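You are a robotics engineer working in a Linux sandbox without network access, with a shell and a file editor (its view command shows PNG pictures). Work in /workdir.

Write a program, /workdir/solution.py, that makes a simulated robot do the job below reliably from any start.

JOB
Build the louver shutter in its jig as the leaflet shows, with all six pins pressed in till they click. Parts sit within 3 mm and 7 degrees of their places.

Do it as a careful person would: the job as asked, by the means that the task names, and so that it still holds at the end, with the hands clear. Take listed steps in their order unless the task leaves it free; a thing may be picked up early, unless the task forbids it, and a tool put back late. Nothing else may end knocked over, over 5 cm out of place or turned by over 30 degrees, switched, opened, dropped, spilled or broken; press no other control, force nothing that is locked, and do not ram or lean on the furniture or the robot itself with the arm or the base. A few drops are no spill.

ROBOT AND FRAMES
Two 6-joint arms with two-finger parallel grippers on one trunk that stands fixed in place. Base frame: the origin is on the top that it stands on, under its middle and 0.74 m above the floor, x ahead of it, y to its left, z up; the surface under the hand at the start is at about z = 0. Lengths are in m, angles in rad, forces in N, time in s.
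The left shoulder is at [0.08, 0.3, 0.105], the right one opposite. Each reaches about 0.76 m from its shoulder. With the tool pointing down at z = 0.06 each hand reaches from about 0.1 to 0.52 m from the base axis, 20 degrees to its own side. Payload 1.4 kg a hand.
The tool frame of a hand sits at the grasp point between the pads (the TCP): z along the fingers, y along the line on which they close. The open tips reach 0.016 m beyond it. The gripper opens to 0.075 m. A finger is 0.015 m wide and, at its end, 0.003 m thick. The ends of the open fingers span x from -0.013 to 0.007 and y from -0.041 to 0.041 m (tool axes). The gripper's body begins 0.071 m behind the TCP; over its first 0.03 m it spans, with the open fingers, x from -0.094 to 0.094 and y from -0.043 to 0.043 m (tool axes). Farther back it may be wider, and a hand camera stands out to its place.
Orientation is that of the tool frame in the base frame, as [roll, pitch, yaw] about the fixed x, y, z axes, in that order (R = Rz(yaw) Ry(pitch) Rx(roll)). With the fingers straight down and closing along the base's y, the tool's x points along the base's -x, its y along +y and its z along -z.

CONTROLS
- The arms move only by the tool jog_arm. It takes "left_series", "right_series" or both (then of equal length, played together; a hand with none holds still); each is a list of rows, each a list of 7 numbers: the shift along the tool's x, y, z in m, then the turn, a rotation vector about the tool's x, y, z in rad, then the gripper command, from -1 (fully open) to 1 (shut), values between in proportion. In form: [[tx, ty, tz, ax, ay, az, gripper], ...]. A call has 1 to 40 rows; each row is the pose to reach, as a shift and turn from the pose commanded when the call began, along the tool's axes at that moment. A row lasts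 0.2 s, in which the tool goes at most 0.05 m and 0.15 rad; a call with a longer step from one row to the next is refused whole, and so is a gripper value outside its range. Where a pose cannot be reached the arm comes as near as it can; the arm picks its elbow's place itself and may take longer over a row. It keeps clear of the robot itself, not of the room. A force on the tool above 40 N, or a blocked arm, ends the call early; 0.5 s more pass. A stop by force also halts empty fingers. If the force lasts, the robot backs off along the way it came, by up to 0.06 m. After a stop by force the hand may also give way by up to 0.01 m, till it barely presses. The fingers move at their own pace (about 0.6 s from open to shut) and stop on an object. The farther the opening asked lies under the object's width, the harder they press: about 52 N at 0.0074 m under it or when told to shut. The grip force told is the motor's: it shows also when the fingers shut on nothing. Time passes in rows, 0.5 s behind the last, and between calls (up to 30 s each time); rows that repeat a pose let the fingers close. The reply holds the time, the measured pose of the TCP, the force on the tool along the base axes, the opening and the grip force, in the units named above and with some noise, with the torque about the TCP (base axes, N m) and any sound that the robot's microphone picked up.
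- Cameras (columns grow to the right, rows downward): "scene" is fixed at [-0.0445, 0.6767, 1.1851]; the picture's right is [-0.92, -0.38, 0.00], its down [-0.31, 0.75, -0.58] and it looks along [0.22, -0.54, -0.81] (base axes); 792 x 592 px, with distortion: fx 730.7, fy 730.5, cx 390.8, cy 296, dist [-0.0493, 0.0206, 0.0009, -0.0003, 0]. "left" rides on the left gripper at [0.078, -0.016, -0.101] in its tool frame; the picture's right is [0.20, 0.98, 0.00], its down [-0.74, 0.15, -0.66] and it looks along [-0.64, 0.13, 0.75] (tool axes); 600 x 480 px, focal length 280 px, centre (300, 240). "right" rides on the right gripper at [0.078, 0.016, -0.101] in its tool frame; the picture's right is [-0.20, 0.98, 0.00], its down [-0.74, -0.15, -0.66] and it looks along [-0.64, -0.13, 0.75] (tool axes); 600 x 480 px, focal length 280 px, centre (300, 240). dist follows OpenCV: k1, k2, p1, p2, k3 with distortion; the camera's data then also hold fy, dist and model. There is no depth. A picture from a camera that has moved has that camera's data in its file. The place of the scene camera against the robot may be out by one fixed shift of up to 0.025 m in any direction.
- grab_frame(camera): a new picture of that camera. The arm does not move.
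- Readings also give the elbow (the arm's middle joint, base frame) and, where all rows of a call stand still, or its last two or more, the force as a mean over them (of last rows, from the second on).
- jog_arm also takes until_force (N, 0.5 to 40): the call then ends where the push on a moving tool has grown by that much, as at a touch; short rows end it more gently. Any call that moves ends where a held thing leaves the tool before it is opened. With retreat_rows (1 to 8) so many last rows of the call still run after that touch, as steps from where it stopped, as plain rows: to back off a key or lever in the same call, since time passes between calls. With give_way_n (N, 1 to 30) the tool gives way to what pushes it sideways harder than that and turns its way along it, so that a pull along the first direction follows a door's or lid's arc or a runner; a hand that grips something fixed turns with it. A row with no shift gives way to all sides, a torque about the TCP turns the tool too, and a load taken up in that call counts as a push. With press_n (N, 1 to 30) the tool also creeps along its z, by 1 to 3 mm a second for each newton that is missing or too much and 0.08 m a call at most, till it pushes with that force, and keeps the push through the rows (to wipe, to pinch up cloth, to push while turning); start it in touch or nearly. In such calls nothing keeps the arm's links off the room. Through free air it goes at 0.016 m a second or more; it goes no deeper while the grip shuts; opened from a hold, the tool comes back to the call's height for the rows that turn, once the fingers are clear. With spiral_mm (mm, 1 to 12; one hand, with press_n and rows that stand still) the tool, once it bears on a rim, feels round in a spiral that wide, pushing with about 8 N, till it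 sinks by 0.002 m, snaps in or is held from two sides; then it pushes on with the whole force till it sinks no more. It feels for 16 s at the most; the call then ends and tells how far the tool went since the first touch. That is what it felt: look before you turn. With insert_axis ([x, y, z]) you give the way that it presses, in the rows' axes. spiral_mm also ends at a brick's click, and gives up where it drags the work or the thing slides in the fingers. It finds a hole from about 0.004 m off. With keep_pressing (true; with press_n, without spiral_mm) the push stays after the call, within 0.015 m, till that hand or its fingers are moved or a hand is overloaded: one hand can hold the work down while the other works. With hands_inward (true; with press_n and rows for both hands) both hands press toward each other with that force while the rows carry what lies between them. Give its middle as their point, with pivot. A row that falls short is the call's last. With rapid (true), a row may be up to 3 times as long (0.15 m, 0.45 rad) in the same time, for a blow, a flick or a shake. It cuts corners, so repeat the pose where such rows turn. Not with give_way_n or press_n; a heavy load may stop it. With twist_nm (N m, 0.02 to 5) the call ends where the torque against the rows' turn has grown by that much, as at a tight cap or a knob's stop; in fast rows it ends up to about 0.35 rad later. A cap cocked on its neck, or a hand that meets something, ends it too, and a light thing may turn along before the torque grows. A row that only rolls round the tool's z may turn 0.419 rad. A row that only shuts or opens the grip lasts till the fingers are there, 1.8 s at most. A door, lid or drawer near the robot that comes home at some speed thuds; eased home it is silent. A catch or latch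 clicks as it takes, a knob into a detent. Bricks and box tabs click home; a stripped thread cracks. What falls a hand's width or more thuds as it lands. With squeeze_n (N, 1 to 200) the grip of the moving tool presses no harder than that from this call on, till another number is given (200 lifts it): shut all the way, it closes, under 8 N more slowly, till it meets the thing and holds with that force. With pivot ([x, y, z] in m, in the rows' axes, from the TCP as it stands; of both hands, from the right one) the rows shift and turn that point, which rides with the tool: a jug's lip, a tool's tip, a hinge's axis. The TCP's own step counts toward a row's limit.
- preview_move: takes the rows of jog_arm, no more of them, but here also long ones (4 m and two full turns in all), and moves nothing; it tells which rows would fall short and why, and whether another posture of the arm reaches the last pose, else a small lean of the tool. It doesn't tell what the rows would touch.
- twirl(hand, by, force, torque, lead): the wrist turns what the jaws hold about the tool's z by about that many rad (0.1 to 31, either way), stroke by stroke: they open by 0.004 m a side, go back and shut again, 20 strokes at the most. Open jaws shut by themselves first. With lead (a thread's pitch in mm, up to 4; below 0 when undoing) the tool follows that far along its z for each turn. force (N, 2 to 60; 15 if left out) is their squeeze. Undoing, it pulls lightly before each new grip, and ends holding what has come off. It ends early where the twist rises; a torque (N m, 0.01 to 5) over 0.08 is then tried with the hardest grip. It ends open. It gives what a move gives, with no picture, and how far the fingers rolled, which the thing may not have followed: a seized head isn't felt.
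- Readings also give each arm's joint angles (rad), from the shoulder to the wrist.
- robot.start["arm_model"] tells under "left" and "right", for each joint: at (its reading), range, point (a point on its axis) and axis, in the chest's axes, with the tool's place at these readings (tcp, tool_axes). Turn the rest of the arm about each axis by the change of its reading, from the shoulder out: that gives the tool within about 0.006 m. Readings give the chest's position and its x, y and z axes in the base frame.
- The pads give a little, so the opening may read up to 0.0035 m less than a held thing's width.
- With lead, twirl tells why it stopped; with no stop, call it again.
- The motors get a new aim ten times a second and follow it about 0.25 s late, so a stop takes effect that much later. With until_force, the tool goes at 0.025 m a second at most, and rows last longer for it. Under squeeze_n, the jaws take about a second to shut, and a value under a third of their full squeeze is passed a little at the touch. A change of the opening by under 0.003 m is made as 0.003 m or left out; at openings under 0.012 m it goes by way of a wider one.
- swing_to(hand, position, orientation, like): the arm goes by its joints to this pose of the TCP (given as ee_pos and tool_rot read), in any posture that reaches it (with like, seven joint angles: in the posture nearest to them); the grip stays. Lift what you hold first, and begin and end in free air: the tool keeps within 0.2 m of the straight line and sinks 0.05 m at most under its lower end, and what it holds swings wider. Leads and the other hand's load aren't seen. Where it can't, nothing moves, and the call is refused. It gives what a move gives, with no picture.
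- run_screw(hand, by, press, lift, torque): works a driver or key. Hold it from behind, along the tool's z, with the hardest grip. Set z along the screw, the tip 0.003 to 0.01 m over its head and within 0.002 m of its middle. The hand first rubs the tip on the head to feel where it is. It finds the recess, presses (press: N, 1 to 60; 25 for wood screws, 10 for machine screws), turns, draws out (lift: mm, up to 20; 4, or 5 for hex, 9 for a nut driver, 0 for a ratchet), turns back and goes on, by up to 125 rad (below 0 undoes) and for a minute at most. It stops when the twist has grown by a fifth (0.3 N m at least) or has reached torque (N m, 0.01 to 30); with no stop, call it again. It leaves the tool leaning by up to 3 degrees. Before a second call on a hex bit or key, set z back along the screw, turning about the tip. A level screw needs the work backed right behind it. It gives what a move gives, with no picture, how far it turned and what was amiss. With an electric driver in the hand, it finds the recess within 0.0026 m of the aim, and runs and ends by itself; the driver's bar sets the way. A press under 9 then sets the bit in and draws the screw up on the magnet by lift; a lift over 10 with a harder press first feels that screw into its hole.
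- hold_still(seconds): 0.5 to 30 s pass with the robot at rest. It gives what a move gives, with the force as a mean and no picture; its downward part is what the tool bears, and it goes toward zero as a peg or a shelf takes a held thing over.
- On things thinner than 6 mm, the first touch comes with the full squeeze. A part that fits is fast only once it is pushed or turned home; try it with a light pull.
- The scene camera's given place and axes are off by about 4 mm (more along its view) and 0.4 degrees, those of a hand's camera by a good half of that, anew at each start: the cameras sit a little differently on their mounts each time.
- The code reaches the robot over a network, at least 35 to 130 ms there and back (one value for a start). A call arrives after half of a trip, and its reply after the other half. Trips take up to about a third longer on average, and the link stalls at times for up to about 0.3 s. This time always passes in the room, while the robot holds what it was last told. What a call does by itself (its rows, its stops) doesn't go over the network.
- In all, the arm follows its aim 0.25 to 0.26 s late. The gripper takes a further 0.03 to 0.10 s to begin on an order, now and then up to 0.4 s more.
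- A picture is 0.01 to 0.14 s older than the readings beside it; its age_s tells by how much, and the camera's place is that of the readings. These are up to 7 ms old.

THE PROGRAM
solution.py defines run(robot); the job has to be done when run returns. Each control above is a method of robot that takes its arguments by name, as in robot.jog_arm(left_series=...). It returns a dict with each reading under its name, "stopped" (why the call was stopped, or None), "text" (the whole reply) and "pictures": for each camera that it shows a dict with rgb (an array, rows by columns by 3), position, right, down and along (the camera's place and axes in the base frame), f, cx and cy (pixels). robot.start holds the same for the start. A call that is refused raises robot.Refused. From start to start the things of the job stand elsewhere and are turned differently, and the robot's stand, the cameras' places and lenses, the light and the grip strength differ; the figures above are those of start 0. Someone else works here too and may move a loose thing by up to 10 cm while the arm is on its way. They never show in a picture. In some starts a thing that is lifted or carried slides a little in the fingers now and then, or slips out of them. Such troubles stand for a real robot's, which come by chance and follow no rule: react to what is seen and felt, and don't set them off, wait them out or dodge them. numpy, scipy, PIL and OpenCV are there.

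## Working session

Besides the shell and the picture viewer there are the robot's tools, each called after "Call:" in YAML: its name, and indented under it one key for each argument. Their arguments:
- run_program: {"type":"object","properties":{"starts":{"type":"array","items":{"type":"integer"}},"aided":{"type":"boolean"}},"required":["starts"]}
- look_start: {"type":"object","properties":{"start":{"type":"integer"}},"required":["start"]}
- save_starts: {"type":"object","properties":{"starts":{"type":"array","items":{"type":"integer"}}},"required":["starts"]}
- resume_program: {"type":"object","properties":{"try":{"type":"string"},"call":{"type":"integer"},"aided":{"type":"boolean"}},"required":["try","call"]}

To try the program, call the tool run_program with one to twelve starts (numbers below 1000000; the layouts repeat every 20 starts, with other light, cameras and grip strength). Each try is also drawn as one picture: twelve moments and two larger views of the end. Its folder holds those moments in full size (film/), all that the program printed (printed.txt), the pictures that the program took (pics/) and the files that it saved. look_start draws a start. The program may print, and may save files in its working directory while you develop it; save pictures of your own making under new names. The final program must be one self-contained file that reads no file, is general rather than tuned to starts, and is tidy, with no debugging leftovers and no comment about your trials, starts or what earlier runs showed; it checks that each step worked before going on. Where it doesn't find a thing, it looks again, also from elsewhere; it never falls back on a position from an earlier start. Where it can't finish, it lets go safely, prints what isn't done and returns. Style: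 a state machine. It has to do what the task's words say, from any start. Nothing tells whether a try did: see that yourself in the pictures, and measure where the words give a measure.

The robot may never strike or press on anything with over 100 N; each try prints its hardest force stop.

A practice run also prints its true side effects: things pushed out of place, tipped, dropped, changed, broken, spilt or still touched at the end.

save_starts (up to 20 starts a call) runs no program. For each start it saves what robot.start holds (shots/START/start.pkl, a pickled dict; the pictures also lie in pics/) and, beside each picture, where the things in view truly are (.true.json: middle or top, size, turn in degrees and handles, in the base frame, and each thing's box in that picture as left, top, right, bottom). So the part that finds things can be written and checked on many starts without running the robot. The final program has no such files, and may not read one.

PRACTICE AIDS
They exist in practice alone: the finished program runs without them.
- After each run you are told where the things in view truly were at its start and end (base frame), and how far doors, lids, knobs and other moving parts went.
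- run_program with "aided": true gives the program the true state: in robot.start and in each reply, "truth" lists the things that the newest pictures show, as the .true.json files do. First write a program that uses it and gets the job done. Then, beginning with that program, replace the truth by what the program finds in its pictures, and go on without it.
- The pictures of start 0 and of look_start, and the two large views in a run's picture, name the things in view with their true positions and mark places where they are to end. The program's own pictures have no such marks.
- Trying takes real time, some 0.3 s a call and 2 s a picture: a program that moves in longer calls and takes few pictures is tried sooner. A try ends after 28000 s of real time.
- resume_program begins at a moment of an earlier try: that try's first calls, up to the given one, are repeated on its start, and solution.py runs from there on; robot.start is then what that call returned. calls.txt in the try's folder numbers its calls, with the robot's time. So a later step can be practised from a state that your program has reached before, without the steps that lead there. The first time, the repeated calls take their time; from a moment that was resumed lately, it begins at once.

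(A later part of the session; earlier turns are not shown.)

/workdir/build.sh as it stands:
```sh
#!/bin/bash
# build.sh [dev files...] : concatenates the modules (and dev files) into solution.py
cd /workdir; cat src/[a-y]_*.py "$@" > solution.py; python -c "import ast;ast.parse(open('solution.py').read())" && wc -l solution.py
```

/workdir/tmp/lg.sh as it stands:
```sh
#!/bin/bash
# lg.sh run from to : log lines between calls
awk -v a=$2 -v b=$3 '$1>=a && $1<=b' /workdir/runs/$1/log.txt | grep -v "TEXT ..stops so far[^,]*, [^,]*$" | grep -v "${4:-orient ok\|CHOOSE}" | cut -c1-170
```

Call:
resume_program:
  try: "031_start76"
  call: 272

```text
start 76: the program ran to its end; ended at 912 s after 85 calls; force stops 0; side effects: none; picture: runs/033_start76/film.png
truly, at the start (base frame, m): louver slat middle [0.284, 0.195, 0.028], turned -90.0 degrees; louver slat middle [0.284, 0.235, 0.028], turned -90.0 degrees; louver slat middle [0.284, 0.275, 0.028], turned -90.0 degrees; louver slat middle [0.284, 0.315, 0.028], turned -90.0 degrees; louver slat middle [0.284, 0.355, 0.028], turned -90.0 degrees; louver slat middle [0.284, -0.305, 0.028], turned -90.0 degrees; louver slat middle [0.284, -0.345, 0.028], turned -90.0 degrees; louver slat middle [0.284, -0.385, 0.028], turned -90.0 degrees; louver slat middle [0.284, -0.425, 0.028], turned -90.0 degrees; louver slat middle [0.284, -0.465, 0.028], turned -90.0 degrees; middle rail middle [0.446, 0.265, 0.035], turned 0.0 degrees; cover strip middle [0.431, -0.055, 0.028], turned -90.0 degrees; cover strip middle [0.495, -0.055, 0.028], turned -90.0 degrees; strip pin middle [0.347, -0.5, 0.02], turned 10.0 degrees; strip pin middle [0.445, -0.495, 0.02], turned 137.0 degrees; strip pin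 middle [0.539, -0.382, 0.007], turned 24.0 degrees
truly, at the end (base frame, m): louver slat middle [0.283, 0.033, 0.027], turned 90.0 degrees; louver slat middle [0.283, 0.008, 0.027], turned -90.0 degrees; louver slat middle [0.284, -0.016, 0.027], turned -90.0 degrees; louver slat middle [0.284, -0.089, 0.027], turned -90.0 degrees; louver slat middle [0.283, -0.113, 0.027], turned -90.0 degrees; louver slat middle [0.283, -0.137, 0.027], turned -90.0 degrees; louver slat middle [0.283, -0.162, 0.027], turned -90.0 degrees; louver slat middle [0.284, -0.465, 0.028], turned -90.0 degrees; middle rail middle [0.283, -0.055, 0.028], turned 90.0 degrees; cover strip middle [0.431, -0.055, 0.028], turned -90.0 degrees; cover strip middle [0.495, -0.055, 0.028], turned -90.0 degrees; strip pin middle [0.347, -0.498, 0.02], turned 98.0 degrees; strip pin middle [0.444, -0.497, 0.02], turned -135.0 degrees; strip pin middle [0.539, -0.382, 0.007], turned 24.0 degrees; strip pin middle [0.514, -0.453, 0.02], turned 126.0 degrees; strip pin middle [0.515, -0.347, 0.02], turned -164.0 degrees
trouble: the part has to be taken anew
trouble: a slat is not where it was
the shutter is built
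```

```bash
cd /workdir/tmp; ./lg.sh 032_start76 0 900 "orient ok\|CHOOSE" | head -100
```

```text
awk: fatal: cannot open file `/workdir/runs/032_start76/log.txt' for reading: No such file or directory
```

```bash
cd /workdir; ./build.sh; diff solution.py tmp/solution_031.py; cd tmp; ./lg.sh 033_start76 0 900 "orient ok\|CHOOSE" | head -70
```

```text
2246 solution.py
1326,1335d1325
< def leaning_grips(part):
<     """Grips from straight above on the "edges" of a leaning plank, good only for laying it down elsewhere."""
<     length = part.pose[:3, 0]
<     across = unit(np.cross(Z, length))
<     level = inverse(part.pose) @ pose(part.pose[:3, 3], np.c_[length, across, np.cross(length, across)])
<     bounds = 2 * part.shape.boxes[0, 1] @ np.abs(level[:3, :3]) / MM
<     grips = plank_grips(plank(part.shape.material, *bounds), "edges", bounds[1] + 11, bounds[2] - (0.8, 2.2), (0, -25, 25))
<     return [grip.turned(level @ symmetry) for grip in grips for symmetry in HALF_TURNS[::3]]
< 
< 
1427,1428d1416
<     if part.kind != "pin" and part.strayed and part.leeway > 0 and np.abs(part.pose[2, 1:3]).min() > 0.15:
<         grips += leaning_grips(part)
1705,1706d1692
<     if grip.spot == "edges":                                # a leaning plank may stand up between the pads
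<         grip.width = max(arm.opening + 1 * MM, 5 * MM)
1977c1963
<     MOST_STEPS, MOST_SETBACKS, MOST_LOOKS = 400, 14, 14
---
>     MOST_STEPS, MOST_SETBACKS, MOST_LOOKS = 400, 10, 14
2136c2122
<         if self.job.attempts > 5 or arm.grip.spot == "edges":
---
>         if self.job.attempts > 5:
0 FIND_JIG t=0 cpu=1  
2 CALIBRATE t=0 cpu=4  
28 SEARCH t=780 cpu=6 slat 9 
32   FOUND slat [11.3 -223.3 23.0] [52 -0 0] doubt 0.0
32 MAKE_ROOM t=791 cpu=13 slat 9 
32 FETCH t=791 cpu=14 slat 9 
32   plan right edges 0.30 [11.3 -223.3 23.0] [0.01 -0.00 -1.00]
34       slat at [10.9 -223.4 22.8] ok 95 0.99 124 / 95 0.99 124 [-0.4 -0.1 -0.2 -0.5 -0.1 0.2]
35    r settle<pick_up<fetch miss [-1.3 -1.9 -0.9 -0.4 0.3 0.4] F [-1.9 -0.1 -0.9] 0.0391
36    r settle<pick_up<fetch miss [-0.4 -1.0 -0.9 -0.3 0.1 0.4] F [-0.8 0.0 -0.3] 0.0391
37    r settle<pick_up<fetch miss [-0.2 -0.8 -0.6 -0.2 0.1 0.2] F [-0.9 -0.5 0.7] 0.0391
38    r settle<pick_up<fetch miss [-0.1 -0.5 -0.2 0.1 0.0 0.1] F [-1.2 -0.2 0.0] 0.0391
39       slat at [10.8 -223.3 22.8] ok 101 0.99 135 / 101 0.99 135 [-0.1 0.1 0.0 -0.1 -0.0 -0.0]
40    r pick_up<fetch miss [-0.8 -0.2 -0.1 -0.1 0.3 0.0] F [-2.6 -0.9 -1.3] 0.0391
43       slat held FAILED 5 0.09 -16 / 13 0.20 -14 [0.0 0.0 0.0 -0.0 0.0 -0.0]
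43       slat held FAILED 32 0.46 -6 [0.0 0.0 0.0 -0.0 0.0 -0.0]
43 ROUTE t=823 cpu=16 slat 9 
43 PUT_DOWN t=823 cpu=16 slat 9 
46    r put_down<put_down miss [0.1 -0.2 0.3 -0.5 0.2 -0.0] F [-2.9 1.3 -0.4] 0.0041
48 RECOVER t=836 cpu=16 slat 9 the part has to be taken anew
50 FETCH t=838 cpu=17 slat 9 
50   plan right edges 0.00 [19.1 -330.1 37.4] [0.00 -0.00 -1.00]
52       slat at [19.1 -330.1 37.4] FAILED 47 0.55 -4 / 51 0.61 10 [0.0 0.0 0.0 0.0 0.0 0.0]
52       slat at [19.1 -330.1 37.4] FAILED 48 0.57 6 [0.0 0.0 0.0 0.0 0.0 0.0]
52 RECOVER t=840 cpu=17 slat 9 a slat is not where it was
55 SEARCH t=844 cpu=18 slat 9 
59   FOUND slat [19.9 -330.5 40.9] [0 0 159] doubt 0.0
59 FETCH t=852 cpu=24 slat 9 
59   plan right sides 0.12 [19.9 -330.5 40.9] [0.09 -0.04 -1.00]
61       slat at [19.9 -329.8 42.1] ok 105 0.93 102 / 106 0.94 109 [0.0 0.7 1.2 -0.6 -0.9 -0.1]
62    r pick_up<fetch miss [0.6 -0.1 0.6 -0.0 0.1 -0.0] F [-3.0 1.3 -1.4] 0.0216
65       slat held ok 47 0.98 29 / 47 0.98 29 [-0.3 0.0 0.5 0.3 -0.3 0.2]
65 ROUTE t=869 cpu=24 slat 9 
65 FIT t=869 cpu=24 slat 9 
67       slat held ok 39 0.81 26 / 39 0.81 27 [0.0 0.0 0.0 0.0 0.1 0.0]
68    r settle<approach<slat<fit<fit miss [-0.8 -2.3 -1.2 -0.6 0.4 0.1] F [1.4 0.1 -0.1] 0.0039
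69    r settle<approach<slat<fit<fit miss [-0.7 -1.0 0.1 -0.0 0.1 0.2] F [0.8 -0.5 0.4] 0.0039
70    r settle<approach<slat<fit<fit miss [-0.7 0.1 0.6 -0.0 0.1 0.1] F [1.1 -1.3 0.6] 0.0039
71       slat held ok 35 0.73 22 / 38 0.78 25 [-0.0 0.1 0.1 -0.0 0.1 0.0]
72    r push<slat<fit<fit miss [4.6 0.6 1.4 0.4 -1.0 -0.0] F [3.0 -0.7 0.0] 0.0039
73    r push<slat<fit<fit miss [4.0 1.3 1.2 0.6 -1.1 -0.1] F [2.2 -0.3 1.7] 0.0039
74       slat held ok 35 0.88 13 / 32 0.80 11 [-0.8 0.2 0.1 0.1 -1.4 0.1]
75    r push<slat<fit<fit miss [-0.9 0.8 1.1 0.2 0.0 0.3] F [-2.7 -0.1 1.4] 0.0039
77 CHECK t=906 cpu=25 slat 9 
79       slat at [0.8 -106.3 28.0] ok 60 1.00 60 / 59 0.98 58 [0.0 0.9 0.6 1.7 -0.0 -0.0]
79 JUDGE t=908 cpu=26 slat 9 
79   OFF slat 9 [0.0 1.0 -0.2 1.7 -0.0 -0.0] [1.5 -0.1]
79 FINISH t=908 cpu=26 slat 9 
```

```bash
cd /workdir; ls; wc -l solution.py tmp/solution_031.py; diff solution.py tmp/solution_031.py; python3 -c "import ast;ast.parse(open('solution.py').read())"
```

```text
build.sh
dev
pics
runs
shots
solution.py
src
start0
tmp
  2246 solution.py
  2232 tmp/solution_031.py
  4478 total
1326,1335d1325
< def leaning_grips(part):
<     """Grips from straight above on the "edges" of a leaning plank, good only for laying it down elsewhere."""
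<     length = part.pose[:3, 0]
<     across = unit(np.cross(Z, length))
<     level = inverse(part.pose) @ pose(part.pose[:3, 3], np.c_[length, across, np.cross(length, across)])
<     bounds = 2 * part.shape.boxes[0, 1] @ np.abs(level[:3, :3]) / MM
<     grips = plank_grips(plank(part.shape.material, *bounds), "edges", bounds[1] + 11, bounds[2] - (0.8, 2.2), (0, -25, 25))
<     return [grip.turned(level @ symmetry) for grip in grips for symmetry in HALF_TURNS[::3]]
< 
< 
1427,1428d1416
<     if part.kind != "pin" and part.strayed and part.leeway > 0 and np.abs(part.pose[2, 1:3]).min() > 0.15:
<         grips += leaning_grips(part)
1705,1706d1692
<     if grip.spot == "edges":                                # a leaning plank may stand up between the pads
<         grip.width = max(arm.opening + 1 * MM, 5 * MM)
1977c1963
<     MOST_STEPS, MOST_SETBACKS, MOST_LOOKS = 400, 14, 14
---
>     MOST_STEPS, MOST_SETBACKS, MOST_LOOKS = 400, 10, 14
2136c2122
<         if self.job.attempts > 5 or arm.grip.spot == "edges":
---
>         if self.job.attempts > 5:
```

Call:
run_program:
  starts: [80,81,82,83,84,85,86]

```text
start 80: the program ran to its end; ended at 1742 s after 637 calls; force stops 0; side effects: none; picture: runs/034_start80/film.png
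truly, at the start (base frame, m): louver slat middle [0.284, 0.195, 0.028], turned -90.0 degrees; louver slat middle [0.284, 0.235, 0.028], turned -90.0 degrees; louver slat middle [0.284, 0.275, 0.028], turned -90.0 degrees; louver slat middle [0.284, 0.315, 0.028], turned -90.0 degrees; louver slat middle [0.284, 0.355, 0.028], turned -90.0 degrees; louver slat middle [0.284, -0.305, 0.028], turned -90.0 degrees; louver slat middle [0.284, -0.345, 0.028], turned -90.0 degrees; louver slat middle [0.284, -0.385, 0.028], turned -90.0 degrees; louver slat middle [0.284, -0.425, 0.028], turned -90.0 degrees; louver slat middle [0.284, -0.465, 0.028], turned -90.0 degrees; middle rail middle [0.446, 0.265, 0.035], turned 0.0 degrees; cover strip middle [0.431, -0.055, 0.028], turned -90.0 degrees; cover strip middle [0.495, -0.055, 0.028], turned -90.0 degrees; strip pin middle [0.298, -0.28, 0.02], turned -4.0 degrees; strip pin middle [0.368, -0.274, 0.02], turned 157.0 degrees; strip pin middle [0.228, -0.536, 0.007], turned -112.0 degrees
truly, at the end (base frame, m): louver slat middle [0.284, 0.082, 0.027], turned 90.0 degrees; louver slat middle [0.284, 0.057, 0.027], turned 90.0 degrees; louver slat middle [0.284, 0.033, 0.027], turned 90.0 degrees; louver slat middle [0.284, 0.008, 0.027], turned 90.0 degrees; louver slat middle [0.284, -0.016, 0.027], turned 90.0 degrees; louver slat middle [0.283, -0.089, 0.027], turned -90.0 degrees; louver slat middle [0.283, -0.113, 0.027], turned -90.0 degrees; louver slat middle [0.283, -0.138, 0.027], turned -90.0 degrees; louver slat middle [0.283, -0.162, 0.027], turned -90.0 degrees; louver slat middle [0.283, -0.187, 0.027], turned -90.0 degrees; middle rail middle [0.283, -0.056, 0.028], turned 90.0 degrees; cover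 strip middle [0.201, -0.055, 0.045], turned -90.0 degrees; cover strip middle [0.367, -0.054, 0.045], turned -90.0 degrees; strip pin middle [0.2, -0.055, 0.046], turned -104.0 degrees; strip pin middle [0.368, -0.055, 0.046], turned 119.0 degrees; strip pin middle [0.2, -0.225, 0.046], turned -12.0 degrees
trouble: a rail is not where it was
trouble: the middle rail is not in its seat
trouble: a strip is not where it was
trouble: the pin lies otherwise than planned for
the shutter is built

start 81: the program ran to its end; ended at 1871 s after 679 calls; force stops 2, the hardest at 48 N; side effects: none; picture: runs/034_start81/film.png
truly, at the start (base frame, m): louver slat middle [0.284, 0.295, 0.028], turned -90.0 degrees; louver slat middle [0.284, 0.335, 0.028], turned -90.0 degrees; louver slat middle [0.284, 0.375, 0.028], turned -90.0 degrees; louver slat middle [0.284, 0.415, 0.028], turned -90.0 degrees; louver slat middle [0.284, 0.455, 0.028], turned -90.0 degrees; louver slat middle [0.284, -0.205, 0.028], turned -90.0 degrees; louver slat middle [0.284, -0.245, 0.028], turned -90.0 degrees; louver slat middle [0.284, -0.285, 0.028], turned -90.0 degrees; louver slat middle [0.284, -0.325, 0.028], turned -90.0 degrees; louver slat middle [0.284, -0.365, 0.028], turned -90.0 degrees; middle rail middle [0.446, 0.365, 0.035], turned 0.0 degrees; cover strip middle [0.431, 0.045, 0.028], turned -90.0 degrees; cover strip middle [0.495, 0.045, 0.028], turned -90.0 degrees; strip pin middle [0.319, -0.436, 0.007], turned -118.0 degrees; strip pin middle [0.497, -0.185, 0.02], turned 172.0 degrees; strip pin middle [0.516, -0.378, 0.02], turned -124.0 degrees
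truly, at the end (base frame, m): louver slat middle [0.283, 0.182, 0.027], turned -90.0 degrees; louver slat middle [0.284, 0.158, 0.027], turned 90.0 degrees; louver slat middle [0.283, 0.133, 0.027], turned -90.0 degrees; louver slat middle [0.283, 0.109, 0.027], turned 90.0 degrees; louver slat middle [0.283, 0.084, 0.027], turned -90.0 degrees; louver slat middle [0.284, 0.012, 0.027], turned -90.0 degrees; louver slat middle [0.283, -0.013, 0.027], turned -90.0 degrees; louver slat middle [0.284, -0.037, 0.027], turned -90.0 degrees; louver slat middle [0.283, -0.062, 0.027], turned -90.0 degrees; louver slat middle [0.283, -0.086, 0.027], turned -90.0 degrees; middle rail middle [0.283, 0.045, 0.028], turned -90.0 degrees; cover strip middle [0.2, 0.044, 0.045], turned -90.0 degrees; cover strip middle [0.368, 0.045, 0.045], turned -90.0 degrees; strip pin middle [0.2, -0.125, 0.048], turned 168.0 degrees; strip pin middle [0.368, 0.045, 0.046], turned 154.0 degrees; strip pin middle [0.2, 0.215, 0.046], turned -10.0 degrees
trouble: the fingers do not have the pin as planned
trouble: a straight move is out of reach
trouble: the fingers do not have the pin as planned
trouble: the pin lies otherwise than planned for
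trouble: the arm falls short
trouble: the fingers do not have the pin as planned
trouble: the arm falls short
the shutter is built

start 82: the program ran to its end; ended at 1896 s after 692 calls; force stops 0; side effects: none; picture: runs/034_start82/film.png
truly, at the start (base frame, m): louver slat middle [0.284, 0.295, 0.028], turned -90.0 degrees; louver slat middle [0.284, 0.335, 0.028], turned -90.0 degrees; louver slat middle [0.284, 0.375, 0.028], turned -90.0 degrees; louver slat middle [0.284, 0.415, 0.028], turned -90.0 degrees; louver slat middle [0.284, 0.455, 0.028], turned -90.0 degrees; louver slat middle [0.284, -0.205, 0.028], turned -90.0 degrees; louver slat middle [0.284, -0.245, 0.028], turned -90.0 degrees; louver slat middle [0.284, -0.285, 0.028], turned -90.0 degrees; louver slat middle [0.284, -0.325, 0.028], turned -90.0 degrees; louver slat middle [0.284, -0.365, 0.028], turned -90.0 degrees; middle rail middle [0.446, 0.365, 0.035], turned 0.0 degrees; cover strip middle [0.431, 0.045, 0.028], turned -90.0 degrees; cover strip middle [0.495, 0.045, 0.028], turned -90.0 degrees; strip pin middle [0.392, -0.279, 0.019], turned 155.0 degrees; strip pin middle [0.471, -0.361, 0.019], turned -99.0 degrees; strip pin middle [0.506, -0.301, 0.02], turned 88.0 degrees
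truly, at the end (base frame, m): louver slat middle [0.283, 0.182, 0.027], turned 90.0 degrees; louver slat middle [0.283, 0.158, 0.027], turned -90.0 degrees; louver slat middle [0.283, 0.133, 0.027], turned -90.0 degrees; louver slat middle [0.284, 0.109, 0.027], turned 90.0 degrees; louver slat middle [0.284, 0.084, 0.027], turned 90.0 degrees; louver slat middle [0.284, 0.012, 0.027], turned -90.0 degrees; louver slat middle [0.284, -0.013, 0.027], turned -90.0 degrees; louver slat middle [0.284, -0.037, 0.027], turned -90.0 degrees; louver slat middle [0.284, -0.062, 0.027], turned -90.0 degrees; louver slat middle [0.284, -0.087, 0.027], turned -90.0 degrees; middle rail middle [0.283, 0.045, 0.028], turned 90.0 degrees; cover strip middle [0.2, 0.044, 0.045], turned -90.0 degrees; cover strip middle [0.368, 0.045, 0.045], turned -90.0 degrees; strip pin middle [0.199, 0.045, 0.046], turned -84.0 degrees; strip pin middle [0.2, -0.125, 0.047], turned -144.0 degrees; strip pin middle [0.368, -0.125, 0.047], turned 34.0 degrees
trouble: a rail is not where it was
trouble: the part has to be taken anew
trouble: the rail lies otherwise than planned for
trouble: the fingers do not have the pin as planned
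the shutter is built

start 83: the program ran to its end; ended at 1674 s after 603 calls; force stops 0; side effects: none; picture: runs/034_start83/film.png
truly, at the start (base frame, m): louver slat middle [0.284, 0.295, 0.028], turned -90.0 degrees; louver slat middle [0.284, 0.335, 0.028], turned -90.0 degrees; louver slat middle [0.284, 0.375, 0.028], turned -90.0 degrees; louver slat middle [0.284, 0.415, 0.028], turned -90.0 degrees; louver slat middle [0.284, 0.455, 0.028], turned -90.0 degrees; louver slat middle [0.284, -0.205, 0.028], turned -90.0 degrees; louver slat middle [0.284, -0.245, 0.028], turned -90.0 degrees; louver slat middle [0.284, -0.285, 0.028], turned -90.0 degrees; louver slat middle [0.284, -0.325, 0.028], turned -90.0 degrees; louver slat middle [0.284, -0.365, 0.028], turned -90.0 degrees; middle rail middle [0.446, 0.365, 0.035], turned 0.0 degrees; cover strip middle [0.431, 0.045, 0.028], turned -90.0 degrees; cover strip middle [0.495, 0.045, 0.028], turned -90.0 degrees; strip pin middle [0.195, -0.165, 0.02], turned 167.0 degrees; strip pin middle [0.518, -0.392, 0.02], turned 148.0 degrees; strip pin middle [0.509, -0.364, 0.02], turned -22.0 degrees
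truly, at the end (base frame, m): louver slat middle [0.284, 0.182, 0.027], turned 90.0 degrees; louver slat middle [0.284, 0.157, 0.027], turned -90.0 degrees; louver slat middle [0.284, 0.133, 0.027], turned -90.0 degrees; louver slat middle [0.285, 0.108, 0.027], turned 90.0 degrees; louver slat middle [0.285, 0.084, 0.027], turned 90.0 degrees; louver slat middle [0.284, 0.011, 0.027], turned -90.0 degrees; louver slat middle [0.284, -0.013, 0.027], turned -90.0 degrees; louver slat middle [0.285, -0.038, 0.027], turned -90.0 degrees; louver slat middle [0.284, -0.062, 0.027], turned -90.0 degrees; louver slat middle [0.284, -0.087, 0.027], turned -90.0 degrees; middle rail middle [0.284, 0.045, 0.028], turned -90.0 degrees; cover strip middle [0.201, 0.046, 0.045], turned -90.0 degrees; cover strip middle [0.368, 0.044, 0.045], turned -90.0 degrees; strip pin middle [0.2, 0.045, 0.046], turned 108.0 degrees; strip pin middle [0.368, -0.125, 0.047], turned -139.0 degrees; strip pin middle [0.368, 0.215, 0.047], turned 32.0 degrees
trouble: the pin lies otherwise than planned for
trouble: the fingers do not have the pin as planned
trouble: the fingers do not have the pin as planned
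the shutter is built

start 84: the program ran to its end; ended at 2020 s after 719 calls; force stops 0; side effects: none; picture: runs/034_start84/film.png
truly, at the start (base frame, m): louver slat middle [0.284, 0.295, 0.028], turned -90.0 degrees; louver slat middle [0.284, 0.335, 0.028], turned -90.0 degrees; louver slat middle [0.284, 0.375, 0.028], turned -90.0 degrees; louver slat middle [0.284, 0.415, 0.028], turned -90.0 degrees; louver slat middle [0.284, 0.455, 0.028], turned -90.0 degrees; louver slat middle [0.284, -0.205, 0.028], turned -90.0 degrees; louver slat middle [0.284, -0.245, 0.028], turned -90.0 degrees; louver slat middle [0.284, -0.285, 0.028], turned -90.0 degrees; louver slat middle [0.284, -0.325, 0.028], turned -90.0 degrees; louver slat middle [0.284, -0.365, 0.028], turned -90.0 degrees; middle rail middle [0.446, 0.365, 0.035], turned 0.0 degrees; cover strip middle [0.431, 0.045, 0.028], turned -90.0 degrees; cover strip middle [0.495, 0.045, 0.028], turned -90.0 degrees; strip pin middle [0.448, -0.188, 0.019], turned 79.0 degrees; strip pin middle [0.341, -0.424, 0.007], turned -58.0 degrees; strip pin middle [0.5, -0.271, 0.02], turned -144.0 degrees
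truly, at the end (base frame, m): louver slat middle [0.283, 0.182, 0.027], turned 90.0 degrees; louver slat middle [0.283, 0.158, 0.027], turned 90.0 degrees; louver slat middle [0.283, 0.133, 0.027], turned -90.0 degrees; louver slat middle [0.283, 0.109, 0.027], turned 90.0 degrees; louver slat middle [0.284, 0.084, 0.027], turned -90.0 degrees; louver slat middle [0.283, 0.012, 0.027], turned -90.0 degrees; louver slat middle [0.283, -0.013, 0.027], turned -90.0 degrees; louver slat middle [0.283, -0.037, 0.027], turned -90.0 degrees; louver slat middle [0.284, -0.062, 0.027], turned -90.0 degrees; louver slat middle [0.284, -0.086, 0.027], turned -90.0 degrees; middle rail middle [0.283, 0.045, 0.028], turned 90.0 degrees; cover strip middle [0.199, 0.046, 0.045], turned 90.0 degrees; cover strip middle [0.367, 0.046, 0.045], turned -90.0 degrees; strip pin middle [0.368, 0.045, 0.047], turned 67.0 degrees; strip pin middle [0.2, 0.215, 0.046], turned 169.0 degrees; strip pin middle [0.368, -0.125, 0.047], turned -134.0 degrees
trouble: a rail is not where it was
trouble: the middle rail is not in its seat
trouble: a strip is not where it was
trouble: the part has to be taken anew
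trouble: the pin lies otherwise than planned for
the shutter is built

start 85: the program ran to its end; ended at 1572 s after 589 calls; force stops 0; side effects: none; picture: runs/034_start85/film.png
truly, at the start (base frame, m): louver slat middle [0.284, 0.295, 0.028], turned -90.0 degrees; louver slat middle [0.284, 0.335, 0.028], turned -90.0 degrees; louver slat middle [0.284, 0.375, 0.028], turned -90.0 degrees; louver slat middle [0.284, 0.415, 0.028], turned -90.0 degrees; louver slat middle [0.284, 0.455, 0.028], turned -90.0 degrees; louver slat middle [0.284, -0.205, 0.028], turned -90.0 degrees; louver slat middle [0.284, -0.245, 0.028], turned -90.0 degrees; louver slat middle [0.284, -0.285, 0.028], turned -90.0 degrees; louver slat middle [0.284, -0.325, 0.028], turned -90.0 degrees; louver slat middle [0.284, -0.365, 0.028], turned -90.0 degrees; middle rail middle [0.446, 0.365, 0.035], turned 0.0 degrees; cover strip middle [0.431, 0.045, 0.028], turned -90.0 degrees; cover strip middle [0.495, 0.045, 0.028], turned -90.0 degrees; strip pin middle [0.388, -0.393, 0.02], turned 94.0 degrees; strip pin middle [0.311, -0.423, 0.007], turned -93.0 degrees; strip pin middle [0.504, -0.26, 0.019], turned -88.0 degrees
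truly, at the end (base frame, m): louver slat middle [0.284, 0.182, 0.027], turned 90.0 degrees; louver slat middle [0.284, 0.157, 0.027], turned -90.0 degrees; louver slat middle [0.284, 0.133, 0.027], turned -90.0 degrees; louver slat middle [0.284, 0.108, 0.027], turned -90.0 degrees; louver slat middle [0.284, 0.084, 0.027], turned -90.0 degrees; louver slat middle [0.284, 0.011, 0.027], turned -90.0 degrees; louver slat middle [0.284, -0.013, 0.027], turned -90.0 degrees; louver slat middle [0.284, -0.038, 0.027], turned -90.0 degrees; louver slat middle [0.283, -0.062, 0.027], turned -90.0 degrees; louver slat middle [0.284, -0.087, 0.027], turned -90.0 degrees; middle rail middle [0.283, 0.045, 0.028], turned -90.0 degrees; cover strip middle [0.201, 0.045, 0.045], turned -90.0 degrees; cover strip middle [0.367, 0.044, 0.045], turned -90.0 degrees; strip pin middle [0.2, -0.125, 0.046], turned -120.0 degrees; strip pin middle [0.368, 0.045, 0.046], turned -26.0 degrees; strip pin middle [0.368, -0.125, 0.046], turned -138.0 degrees
the shutter is built

start 86: the program ran to its end; ended at 1552 s after 569 calls; force stops 0; side effects: none; picture: runs/034_start86/film.png
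truly, at the start (base frame, m): louver slat middle [0.284, 0.345, 0.028], turned -90.0 degrees; louver slat middle [0.284, 0.385, 0.028], turned -90.0 degrees; louver slat middle [0.284, 0.425, 0.028], turned -90.0 degrees; louver slat middle [0.284, 0.465, 0.028], turned -90.0 degrees; louver slat middle [0.284, 0.505, 0.028], turned -90.0 degrees; louver slat middle [0.284, -0.155, 0.028], turned -90.0 degrees; louver slat middle [0.284, -0.195, 0.028], turned -90.0 degrees; louver slat middle [0.284, -0.235, 0.028], turned -90.0 degrees; louver slat middle [0.284, -0.275, 0.028], turned -90.0 degrees; louver slat middle [0.284, -0.315, 0.028], turned -90.0 degrees; middle rail middle [0.446, 0.415, 0.035], turned 0.0 degrees; cover strip middle [0.431, 0.095, 0.028], turned -90.0 degrees; cover strip middle [0.495, 0.095, 0.028], turned -90.0 degrees; strip pin middle [0.421, -0.395, 0.007], turned 153.0 degrees; strip pin middle [0.511, -0.316, 0.019], turned 173.0 degrees; strip pin middle [0.358, -0.349, 0.019], turned 154.0 degrees
truly, at the end (base frame, m): louver slat middle [0.285, 0.233, 0.027], turned -90.0 degrees; louver slat middle [0.284, 0.208, 0.027], turned 90.0 degrees; louver slat middle [0.283, 0.184, 0.027], turned 90.0 degrees; louver slat middle [0.284, 0.159, 0.027], turned -90.0 degrees; louver slat middle [0.284, 0.135, 0.027], turned 90.0 degrees; louver slat middle [0.284, 0.062, 0.027], turned -90.0 degrees; louver slat middle [0.284, 0.038, 0.027], turned -90.0 degrees; louver slat middle [0.284, 0.013, 0.027], turned -90.0 degrees; louver slat middle [0.283, -0.011, 0.027], turned -90.0 degrees; louver slat middle [0.283, -0.036, 0.027], turned -90.0 degrees; middle rail middle [0.283, 0.095, 0.028], turned -90.0 degrees; cover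 strip middle [0.2, 0.096, 0.045], turned 90.0 degrees; cover strip middle [0.367, 0.096, 0.045], turned -90.0 degrees; strip pin middle [0.368, 0.095, 0.046], turned -133.0 degrees; strip pin middle [0.2, 0.265, 0.046], turned -57.0 degrees; strip pin middle [0.2, 0.095, 0.046], turned 48.0 degrees
trouble: the pin lies otherwise than planned for
the shutter is built
```

```bash
cd /workdir; ls runs/034_start81; for s in 80 81 82 83 84 85 86; do echo == $s; cat runs/034_start$s/printed.txt | head -20; done; head -5 runs/034_start81/calls.txt; grep -n -i -E "force|stopp" runs/034_start81/calls.txt | grep -v until_force | head -20
```

```text
calls.txt
film
film.png
pics
printed.txt
solution.py
== 80
trouble: a rail is not where it was
trouble: the middle rail is not in its seat
trouble: a strip is not where it was
trouble: the pin lies otherwise than planned for
the shutter is built
== 81
trouble: the fingers do not have the pin as planned
trouble: a straight move is out of reach
trouble: the fingers do not have the pin as planned
trouble: the pin lies otherwise than planned for
trouble: the arm falls short
trouble: the fingers do not have the pin as planned
trouble: the arm falls short
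the shutter is built
== 82
trouble: a rail is not where it was
trouble: the part has to be taken anew
trouble: the rail lies otherwise than planned for
trouble: the fingers do not have the pin as planned
the shutter is built
== 83
trouble: the pin lies otherwise than planned for
trouble: the fingers do not have the pin as planned
trouble: the fingers do not have the pin as planned
the shutter is built
== 84
trouble: a rail is not where it was
trouble: the middle rail is not in its seat
trouble: a strip is not where it was
trouble: the part has to be taken anew
trouble: the pin lies otherwise than planned for
the shutter is built
== 85
the shutter is built
== 86
trouble: the pin lies otherwise than planned for
the shutter is built
1 0.3 s grab_frame
2 2.0 s grab_frame
3 5.0 s jog_arm
4 5.3 s grab_frame
5 8.8 s jog_arm
```

View /workdir/runs/034_start81/film.png

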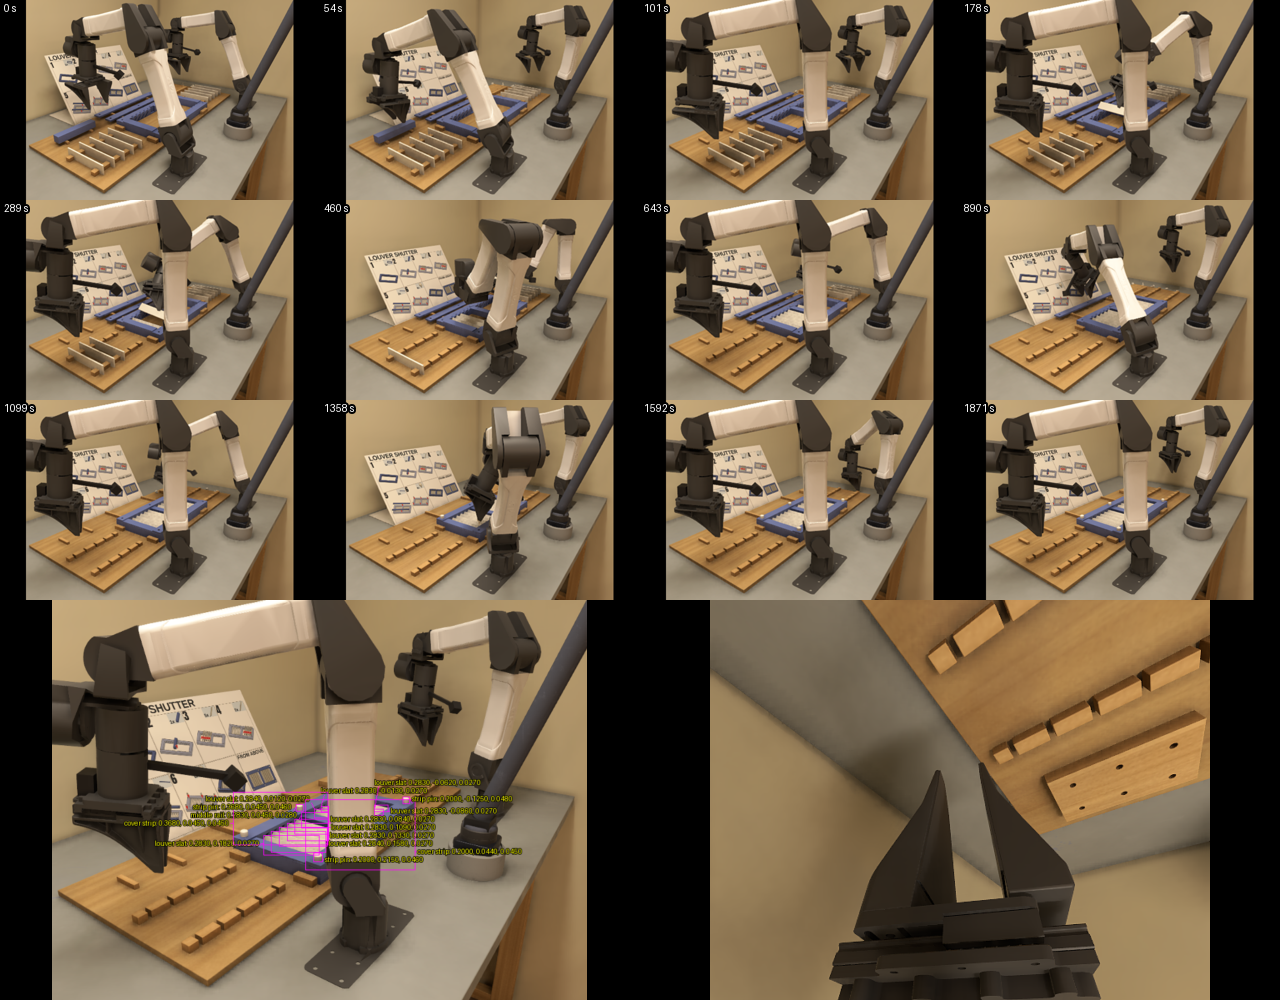

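```bash
cd /workdir; grep -n "def press_pin" -A62 solution.py | head -120; grep -n "click" solution.py; for s in 80 81 82 83 84 85 86; do ls runs/034_start$s/pics/*.png | tail -4 | xargs -n1 basename | tr '\n' ' '; echo; done; ls dev | tr '\n' ' '; awk '{print $4}' runs/034_start81/calls.txt | sort | uniq -c; awk 'NF>4' runs/034_start81/calls.txt | head
```

```text
1922:        self.click(*self.peck((0, 0), 11, 1.5, 6.6), -2)
1935:    def click(self, x, y, first):
1936:        """Pushes harder step by step till the pin clicks or the hand swerves, and eases off again."""
1951:            self.click(0, 0, 1)
2167:        """A pin is home once it has clicked; anything else is looked at, if need be from several sides."""
678_right.png 681_right.png 690_right.png 692_right.png 
711_right.png 716_right.png 724_right.png 729_right.png 
727_right.png 732_right.png 740_right.png 746_right.png 
640_left.png 642_left.png 650_left.png 653_left.png 
754_right.png 759_right.png 768_right.png 773_right.png 
624_right.png 627_right.png 635_right.png 637_right.png 
606_left.png 609_left.png 617_left.png 620_left.png 
explore1.py explore2.py explore3.py modes.py rec.py resume.py t_drop.py t_hand.py t_lean.py t_modes.py t_pins.py t_press.py t_prev.py t_rail.py t_settle.py t_short.py t_slat.py t_slats.py t_slip.py t_strip.py t_swing.py     179 grab_frame
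      2 hold_still
    498 jog_arm
```

```bash
cd /workdir; sed -n 1885,1960p solution.py; sed -n 2150,2200p solution.py; for s in 80 81 82 83 84 85 86; do echo == $s; tail -22 runs/034_start$s/calls.txt | awk '{printf "%s:%s:%s ", $1,$2,substr($4,1,4)}'; echo; done
```

```text
        far, short = self.far, short / MM
        self.approach(1.5 * far, -1, 50, 5 * far)
        for lead, start, depth in ((1.5, 48, 33), (1.5, 35, 27), (6, 50, 30)):
            self.push((lead * far, -1, start, 5 * far), (lead * far, -0.8, depth, 5 * far), (-8 * far, -1, depth, 5 * far))
            if self.offset()[0] * far > -6.3:
                break                                       # the groove's back holds it
        astray = np.clip(self.offset(76 * far)[1] + 0.2, 0, 3)                  # the far end must not catch on its groove's lip
        y, swing = -1 - astray / 2, -astray * far / 152 / DEG
        held_back, _, above = self.push((-7 * far, y, depth, 5 * far, swing), (-7 * far, y, depth - 10, 0, swing), step=0.001)
        self.check()
        _, beside, height = np.abs([self.offset(-76), self.offset(76)]).max(0)
        if held_back * far < 1.8 or above > 2 or beside > 2.4 or height > 29.5:
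            raise Trouble("the slat does not enter its grooves")
        if short < 20:
            beside = self.push((0, 0, 20), (0, 0, short), step=0.002, highest=short + 6)[1]
            if abs(beside) > 4.5 or self.arm.force > 20:
                raise Trouble("the slat does not slide in its grooves")
        return 0.012

    def strip(self):
        """It comes down a little outside and slides in against the frame's end rails."""
        out = np.sign(self.seat[:3, 3] @ self.seat[:3, 1])
        self.approach(0, 3 * out, 9)
        self.push((0, 3 * out, 1), (0, -3 * out, 0.5), (0, -3 * out, -1), step=0.001)
        return 0.04

    def pin(self):
        """Its point goes into the strip's hole first, and takes that along while it feels for the frame's."""
        view, seat = self.approach(0, 0, 20), self.frame.pose @ self.seat
        strip = min((body for body in self.arm.scene if body.kind == "strip"), key=lambda body: np.linalg.norm(gap(seat, body.pose)[:3]))
        refine(self.arm, view, strip, [spread((across, along, 0.2), (0.1, 0.1, 0.3 * across)) for across, along in ((0.7, 0.7), (2, 5))])
        holes = apply(inverse(seat) @ strip.pose, np.outer((-170, 0, 170), X) * MM)[:, :2] / MM
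        hole = min(holes, key=np.linalg.norm)
        if np.linalg.norm(hole) > 1:
            self.arm.settle(self.goal(*hole, 19))
        self.peck(hole, 19, 9, 12.2)
        self.push((0, 0, 9), (0, 0, 6.5), highest=10)
        self.click(*self.peck((0, 0), 11, 1.5, 6.6), -2)
        return 0.022

    def peck(self, middle, high, low, inside):
        """Sets the pin's point down at and round a spot till it sinks in; tells where it did."""
        inward, lift = -np.sign(self.seat[0, 3]), []
        for x, y in np.add(middle, ((0, 0), (2.5 * inward, 0), (-2.5 * inward, 0), (0, 2), (0, -2), (4.5 * inward, 0))):
            self.push(*[(x, y, z) for z in lift], (x, y, low))
            if self.height() < inside:
                return x, y
            lift = [high]
        raise Trouble("the pin does not find its hole")

    def click(self, x, y, first):
        """Pushes harder step by step till the pin clicks or the hand swerves, and eases off again."""
        for depth in range(first, -15, -3):
            if "snap" in self.arm.heard or self.arm.force > 33 or np.linalg.norm(self.offset()[:2] - (x, y)) > 4.5:
                break
            if not self.arm.creep(self.goal(x, y, depth), step=0.0015, strained=True):
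                break
        self.arm.slide(self.goal(x, y, self.height() + 1))

    def press(self, proud):
        """Pushes a part that stands proud home with the shut fingertips."""
        self.arm.asked = 0
        self.arm.travel(self.goal(0, 0, proud + 25))
        look_at_frame(self.arm, self.frame)
        self.arm.settle(self.goal(0, 0, proud + 4))
        if self.part.kind == "pin":
            self.click(0, 0, 1)
        else:
            self.arm.creep(self.goal(0, 0, -2), step=0.0015, strained=True)
        self.arm.slide(self.goal(0, 0, proud + 25))


# ---------------------------------------------------------------- the state machine

class Job:
    """One seat to fill."""
        put_down(self.holder)
        raise Trouble("the part has to be taken anew")

    def fit(self):
        """A part that slips from the fingers close to its seat is looked for there first."""
        self.worker, part = self.holder, self.holder.held
        self.job.part, self.job.presses, self.worker.heard = part, 0, ""
        try:
            Fitting(self.worker, self.frame, self.job.seat, part).fit()
        except Missing:
            if np.linalg.norm(gap(self.seat, part.pose)[:3]) > KINDS[part.kind].hover + 5 * MM:
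                raise
            print(f"trouble: the {self.job.name} has slipped from the fingers")
            part.fitted, part.aloft = True, False
        return self.check

    def check(self):
        """A pin is home once it has clicked; anything else is looked at, if need be from several sides."""
        arm, part, seat = self.worker, self.job.part, self.seat
        part.pose = part.rest = seat
        if part.kind == "pin" and "snap" in arm.heard:
            self.job.done = True
            return self.choose
        if part.kind == "slat":
            overhead = (pose(seat[:3, 3] + (-0.015, -back, 0.075), turn(lean * DEG * X) @ DOWN) for lean, back in ((15, 0.02), (35, 0.04)))
            arm.travel(next(filter(arm.reaches, overhead), arm.tool))
        wider = {"strip": [((6, 2, 4), (2, 1, 1))], "pin": [((2, 2, 6), (4, 4, 1)), ((5, 5, 7), (14, 14, 1))]}
        doubts = [((0.7, 1, 0.7), (1.5, 0.3, 0.3))] + wider.get(part.kind, [((2, 2, 10), (3, 4, 2))])
        for attempt in range(3):
            if attempt:
                points = apply(seat, part.shape.filling)
                arm = self.survey(points, np.ones(len(points)))
                part.pose = shifted(seat, 4 * attempt * MM * Z) if part.kind == "pin" else seat
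            found = refine(arm, look_at_frame(arm, self.frame), part, [spread(*doubt, seat[:3, :3]) for doubt in doubts], least=0.68)
            if found and misfit(part, seat)[1] > -3 * MM:   # any deeper, it is the frame that shows
                return self.judge
        raise Missing(part)

    def judge(self):
        job = self.job
        beside, proud = misfit(job.part, self.seat)
        job.part.fitted = beside < 3 * MM
        if job.part.fitted and proud < 2.5 * MM and (job.kind != "pin" or job.presses > 1):
            job.done = True
            return self.choose
        if job.part.fitted and job.presses < 3:
            return self.press
        job.part.fitted, job.part.strayed = False, True
        raise Trouble(f"the {job.name} is not in its seat")

    def press(self):
== 80
616:1684.8:grab 617:1689.3:jog_ 618:1692.4:jog_ 619:1692.7:grab 620:1696.8:jog_ 621:1698.2:jog_ 622:1699.5:jog_ 623:1701.8:jog_ 624:1702.6:jog_ 625:1707.6:jog_ 626:1712.7:jog_ 627:1713.0:grab 628:1716.7:jog_ 629:1716.9:grab 630:1721.5:jog_ 631:1725.2:jog_ 632:1729.0:jog_ 633:1733.0:jog_ 634:1733.8:jog_ 635:1735.0:jog_ 636:1736.8:jog_ 637:1741.6:jog_ 
== 81
658:1804.8:jog_ 659:1809.7:jog_ 660:1815.3:jog_ 661:1815.6:grab 662:1819.8:jog_ 663:1823.0:jog_ 664:1826.2:jog_ 665:1829.5:jog_ 666:1829.8:grab 667:1833.3:jog_ 668:1836.3:jog_ 669:1839.4:jog_ 670:1842.4:jog_ 671:1846.9:jog_ 672:1850.5:jog_ 673:1854.4:jog_ 674:1858.5:jog_ 675:1862.5:jog_ 676:1863.3:jog_ 677:1864.8:jog_ 678:1866.6:jog_ 679:1871.3:jog_ 
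== 82
671:1837.4:jog_ 672:1838.8:jog_ 673:1841.1:jog_ 674:1841.8:jog_ 675:1847.1:jog_ 676:1852.0:jog_ 677:1852.2:grab 678:1856.1:jog_ 679:1859.1:jog_ 680:1862.2:jog_ 681:1865.2:jog_ 682:1865.4:grab 683:1868.7:jog_ 684:1871.7:jog_ 685:1876.1:jog_ 686:1879.7:jog_ 687:1883.5:jog_ 688:1887.5:jog_ 689:1888.4:jog_ 690:1889.8:jog_ 691:1891.6:jog_ 692:1896.2:jog_ 
== 83
582:1620.4:jog_ 583:1620.6:grab 584:1624.6:jog_ 585:1626.0:jog_ 586:1627.3:jog_ 587:1629.5:jog_ 588:1630.2:jog_ 589:1634.5:jog_ 590:1639.3:jog_ 591:1639.5:grab 592:1643.4:jog_ 593:1646.4:jog_ 594:1646.6:grab 595:1649.8:jog_ 596:1654.0:jog_ 597:1657.3:jog_ 598:1661.1:jog_ 599:1665.1:jog_ 600:1665.9:jog_ 601:1667.2:jog_ 602:1669.0:jog_ 603:1673.6:jog_ 
== 84
698:1954.7:jog_ 699:1955.5:jog_ 700:1960.0:jog_ 701:1965.9:jog_ 702:1966.2:grab 703:1970.2:jog_ 704:1973.3:jog_ 705:1976.4:jog_ 706:1979.4:jog_ 707:1979.7:grab 708:1983.0:jog_ 709:1986.0:jog_ 710:1990.3:jog_ 711:1995.6:jog_ 712:1999.3:jog_ 713:2003.1:jog_ 714:2007.0:jog_ 715:2011.0:jog_ 716:2011.8:jog_ 717:2013.1:jog_ 718:2014.9:jog_ 719:2019.6:jog_ 
== 85
568:1514.4:jog_ 569:1514.6:grab 570:1518.7:jog_ 571:1520.0:jog_ 572:1521.4:jog_ 573:1523.6:jog_ 574:1524.4:jog_ 575:1529.6:jog_ 576:1534.0:jog_ 577:1534.2:grab 578:1537.9:jog_ 579:1538.1:grab 580:1542.7:jog_ 581:1546.1:jog_ 582:1549.9:jog_ 583:1554.8:jog_ 584:1558.8:jog_ 585:1563.0:jog_ 586:1563.8:jog_ 587:1565.2:jog_ 588:1566.9:jog_ 589:1571.6:jog_ 
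== 86
548:1497.8:jog_ 549:1498.0:grab 550:1502.1:jog_ 551:1503.4:jog_ 552:1504.8:jog_ 553:1507.0:jog_ 554:1507.8:jog_ 555:1511.6:jog_ 556:1516.9:jog_ 557:1517.1:grab 558:1520.8:jog_ 559:1523.8:jog_ 560:1524.1:grab 561:1527.4:jog_ 562:1531.6:jog_ 563:1535.1:jog_ 564:1538.9:jog_ 565:1542.7:jog_ 566:1543.5:jog_ 567:1544.9:jog_ 568:1546.9:jog_ 569:1551.5:jog_ 
```

```bash
cd /workdir; cat > tmp/end_views.py <<'E'
import glob, json, numpy as np
from PIL import Image, ImageDraw
jy = {80:-0.055,81:0.045,82:0.045,83:0.045,84:0.045,85:0.045,86:0.095}
W=Image.new('RGB',(1600,4*300))
for i,s in enumerate(jy):
    fs=sorted(glob.glob(f'runs/034_start{s}/film/*'))
    if i==0: print([f.split('/')[-1] for f in fs])
E
python3 tmp/end_views.py; ls runs/034_start81/pics | tail -6; cat runs/034_start81/pics/729_right.json
```

```text
['00_0s.png', '01_55s.png', '02_94s.png', '03_169s.png', '04_275s.png', '05_395s.png', '06_621s.png', '07_811s.png', '08_1004s.png', '09_1242s.png', '10_1451s.png', '11_1742s.png']
716_right.json
716_right.png
724_right.json
724_right.png
729_right.json
729_right.png
{"position": [0.1592, -0.0392, 0.1753], "right": [-0.867, 0.4934, 0.0699], "down": [0.3658, 0.5349, 0.7616], "along": [0.3383, 0.6859, -0.6443], "f": 279.8, "cx": 300.0, "cy": 240.0, "age_s": 0.113}
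```

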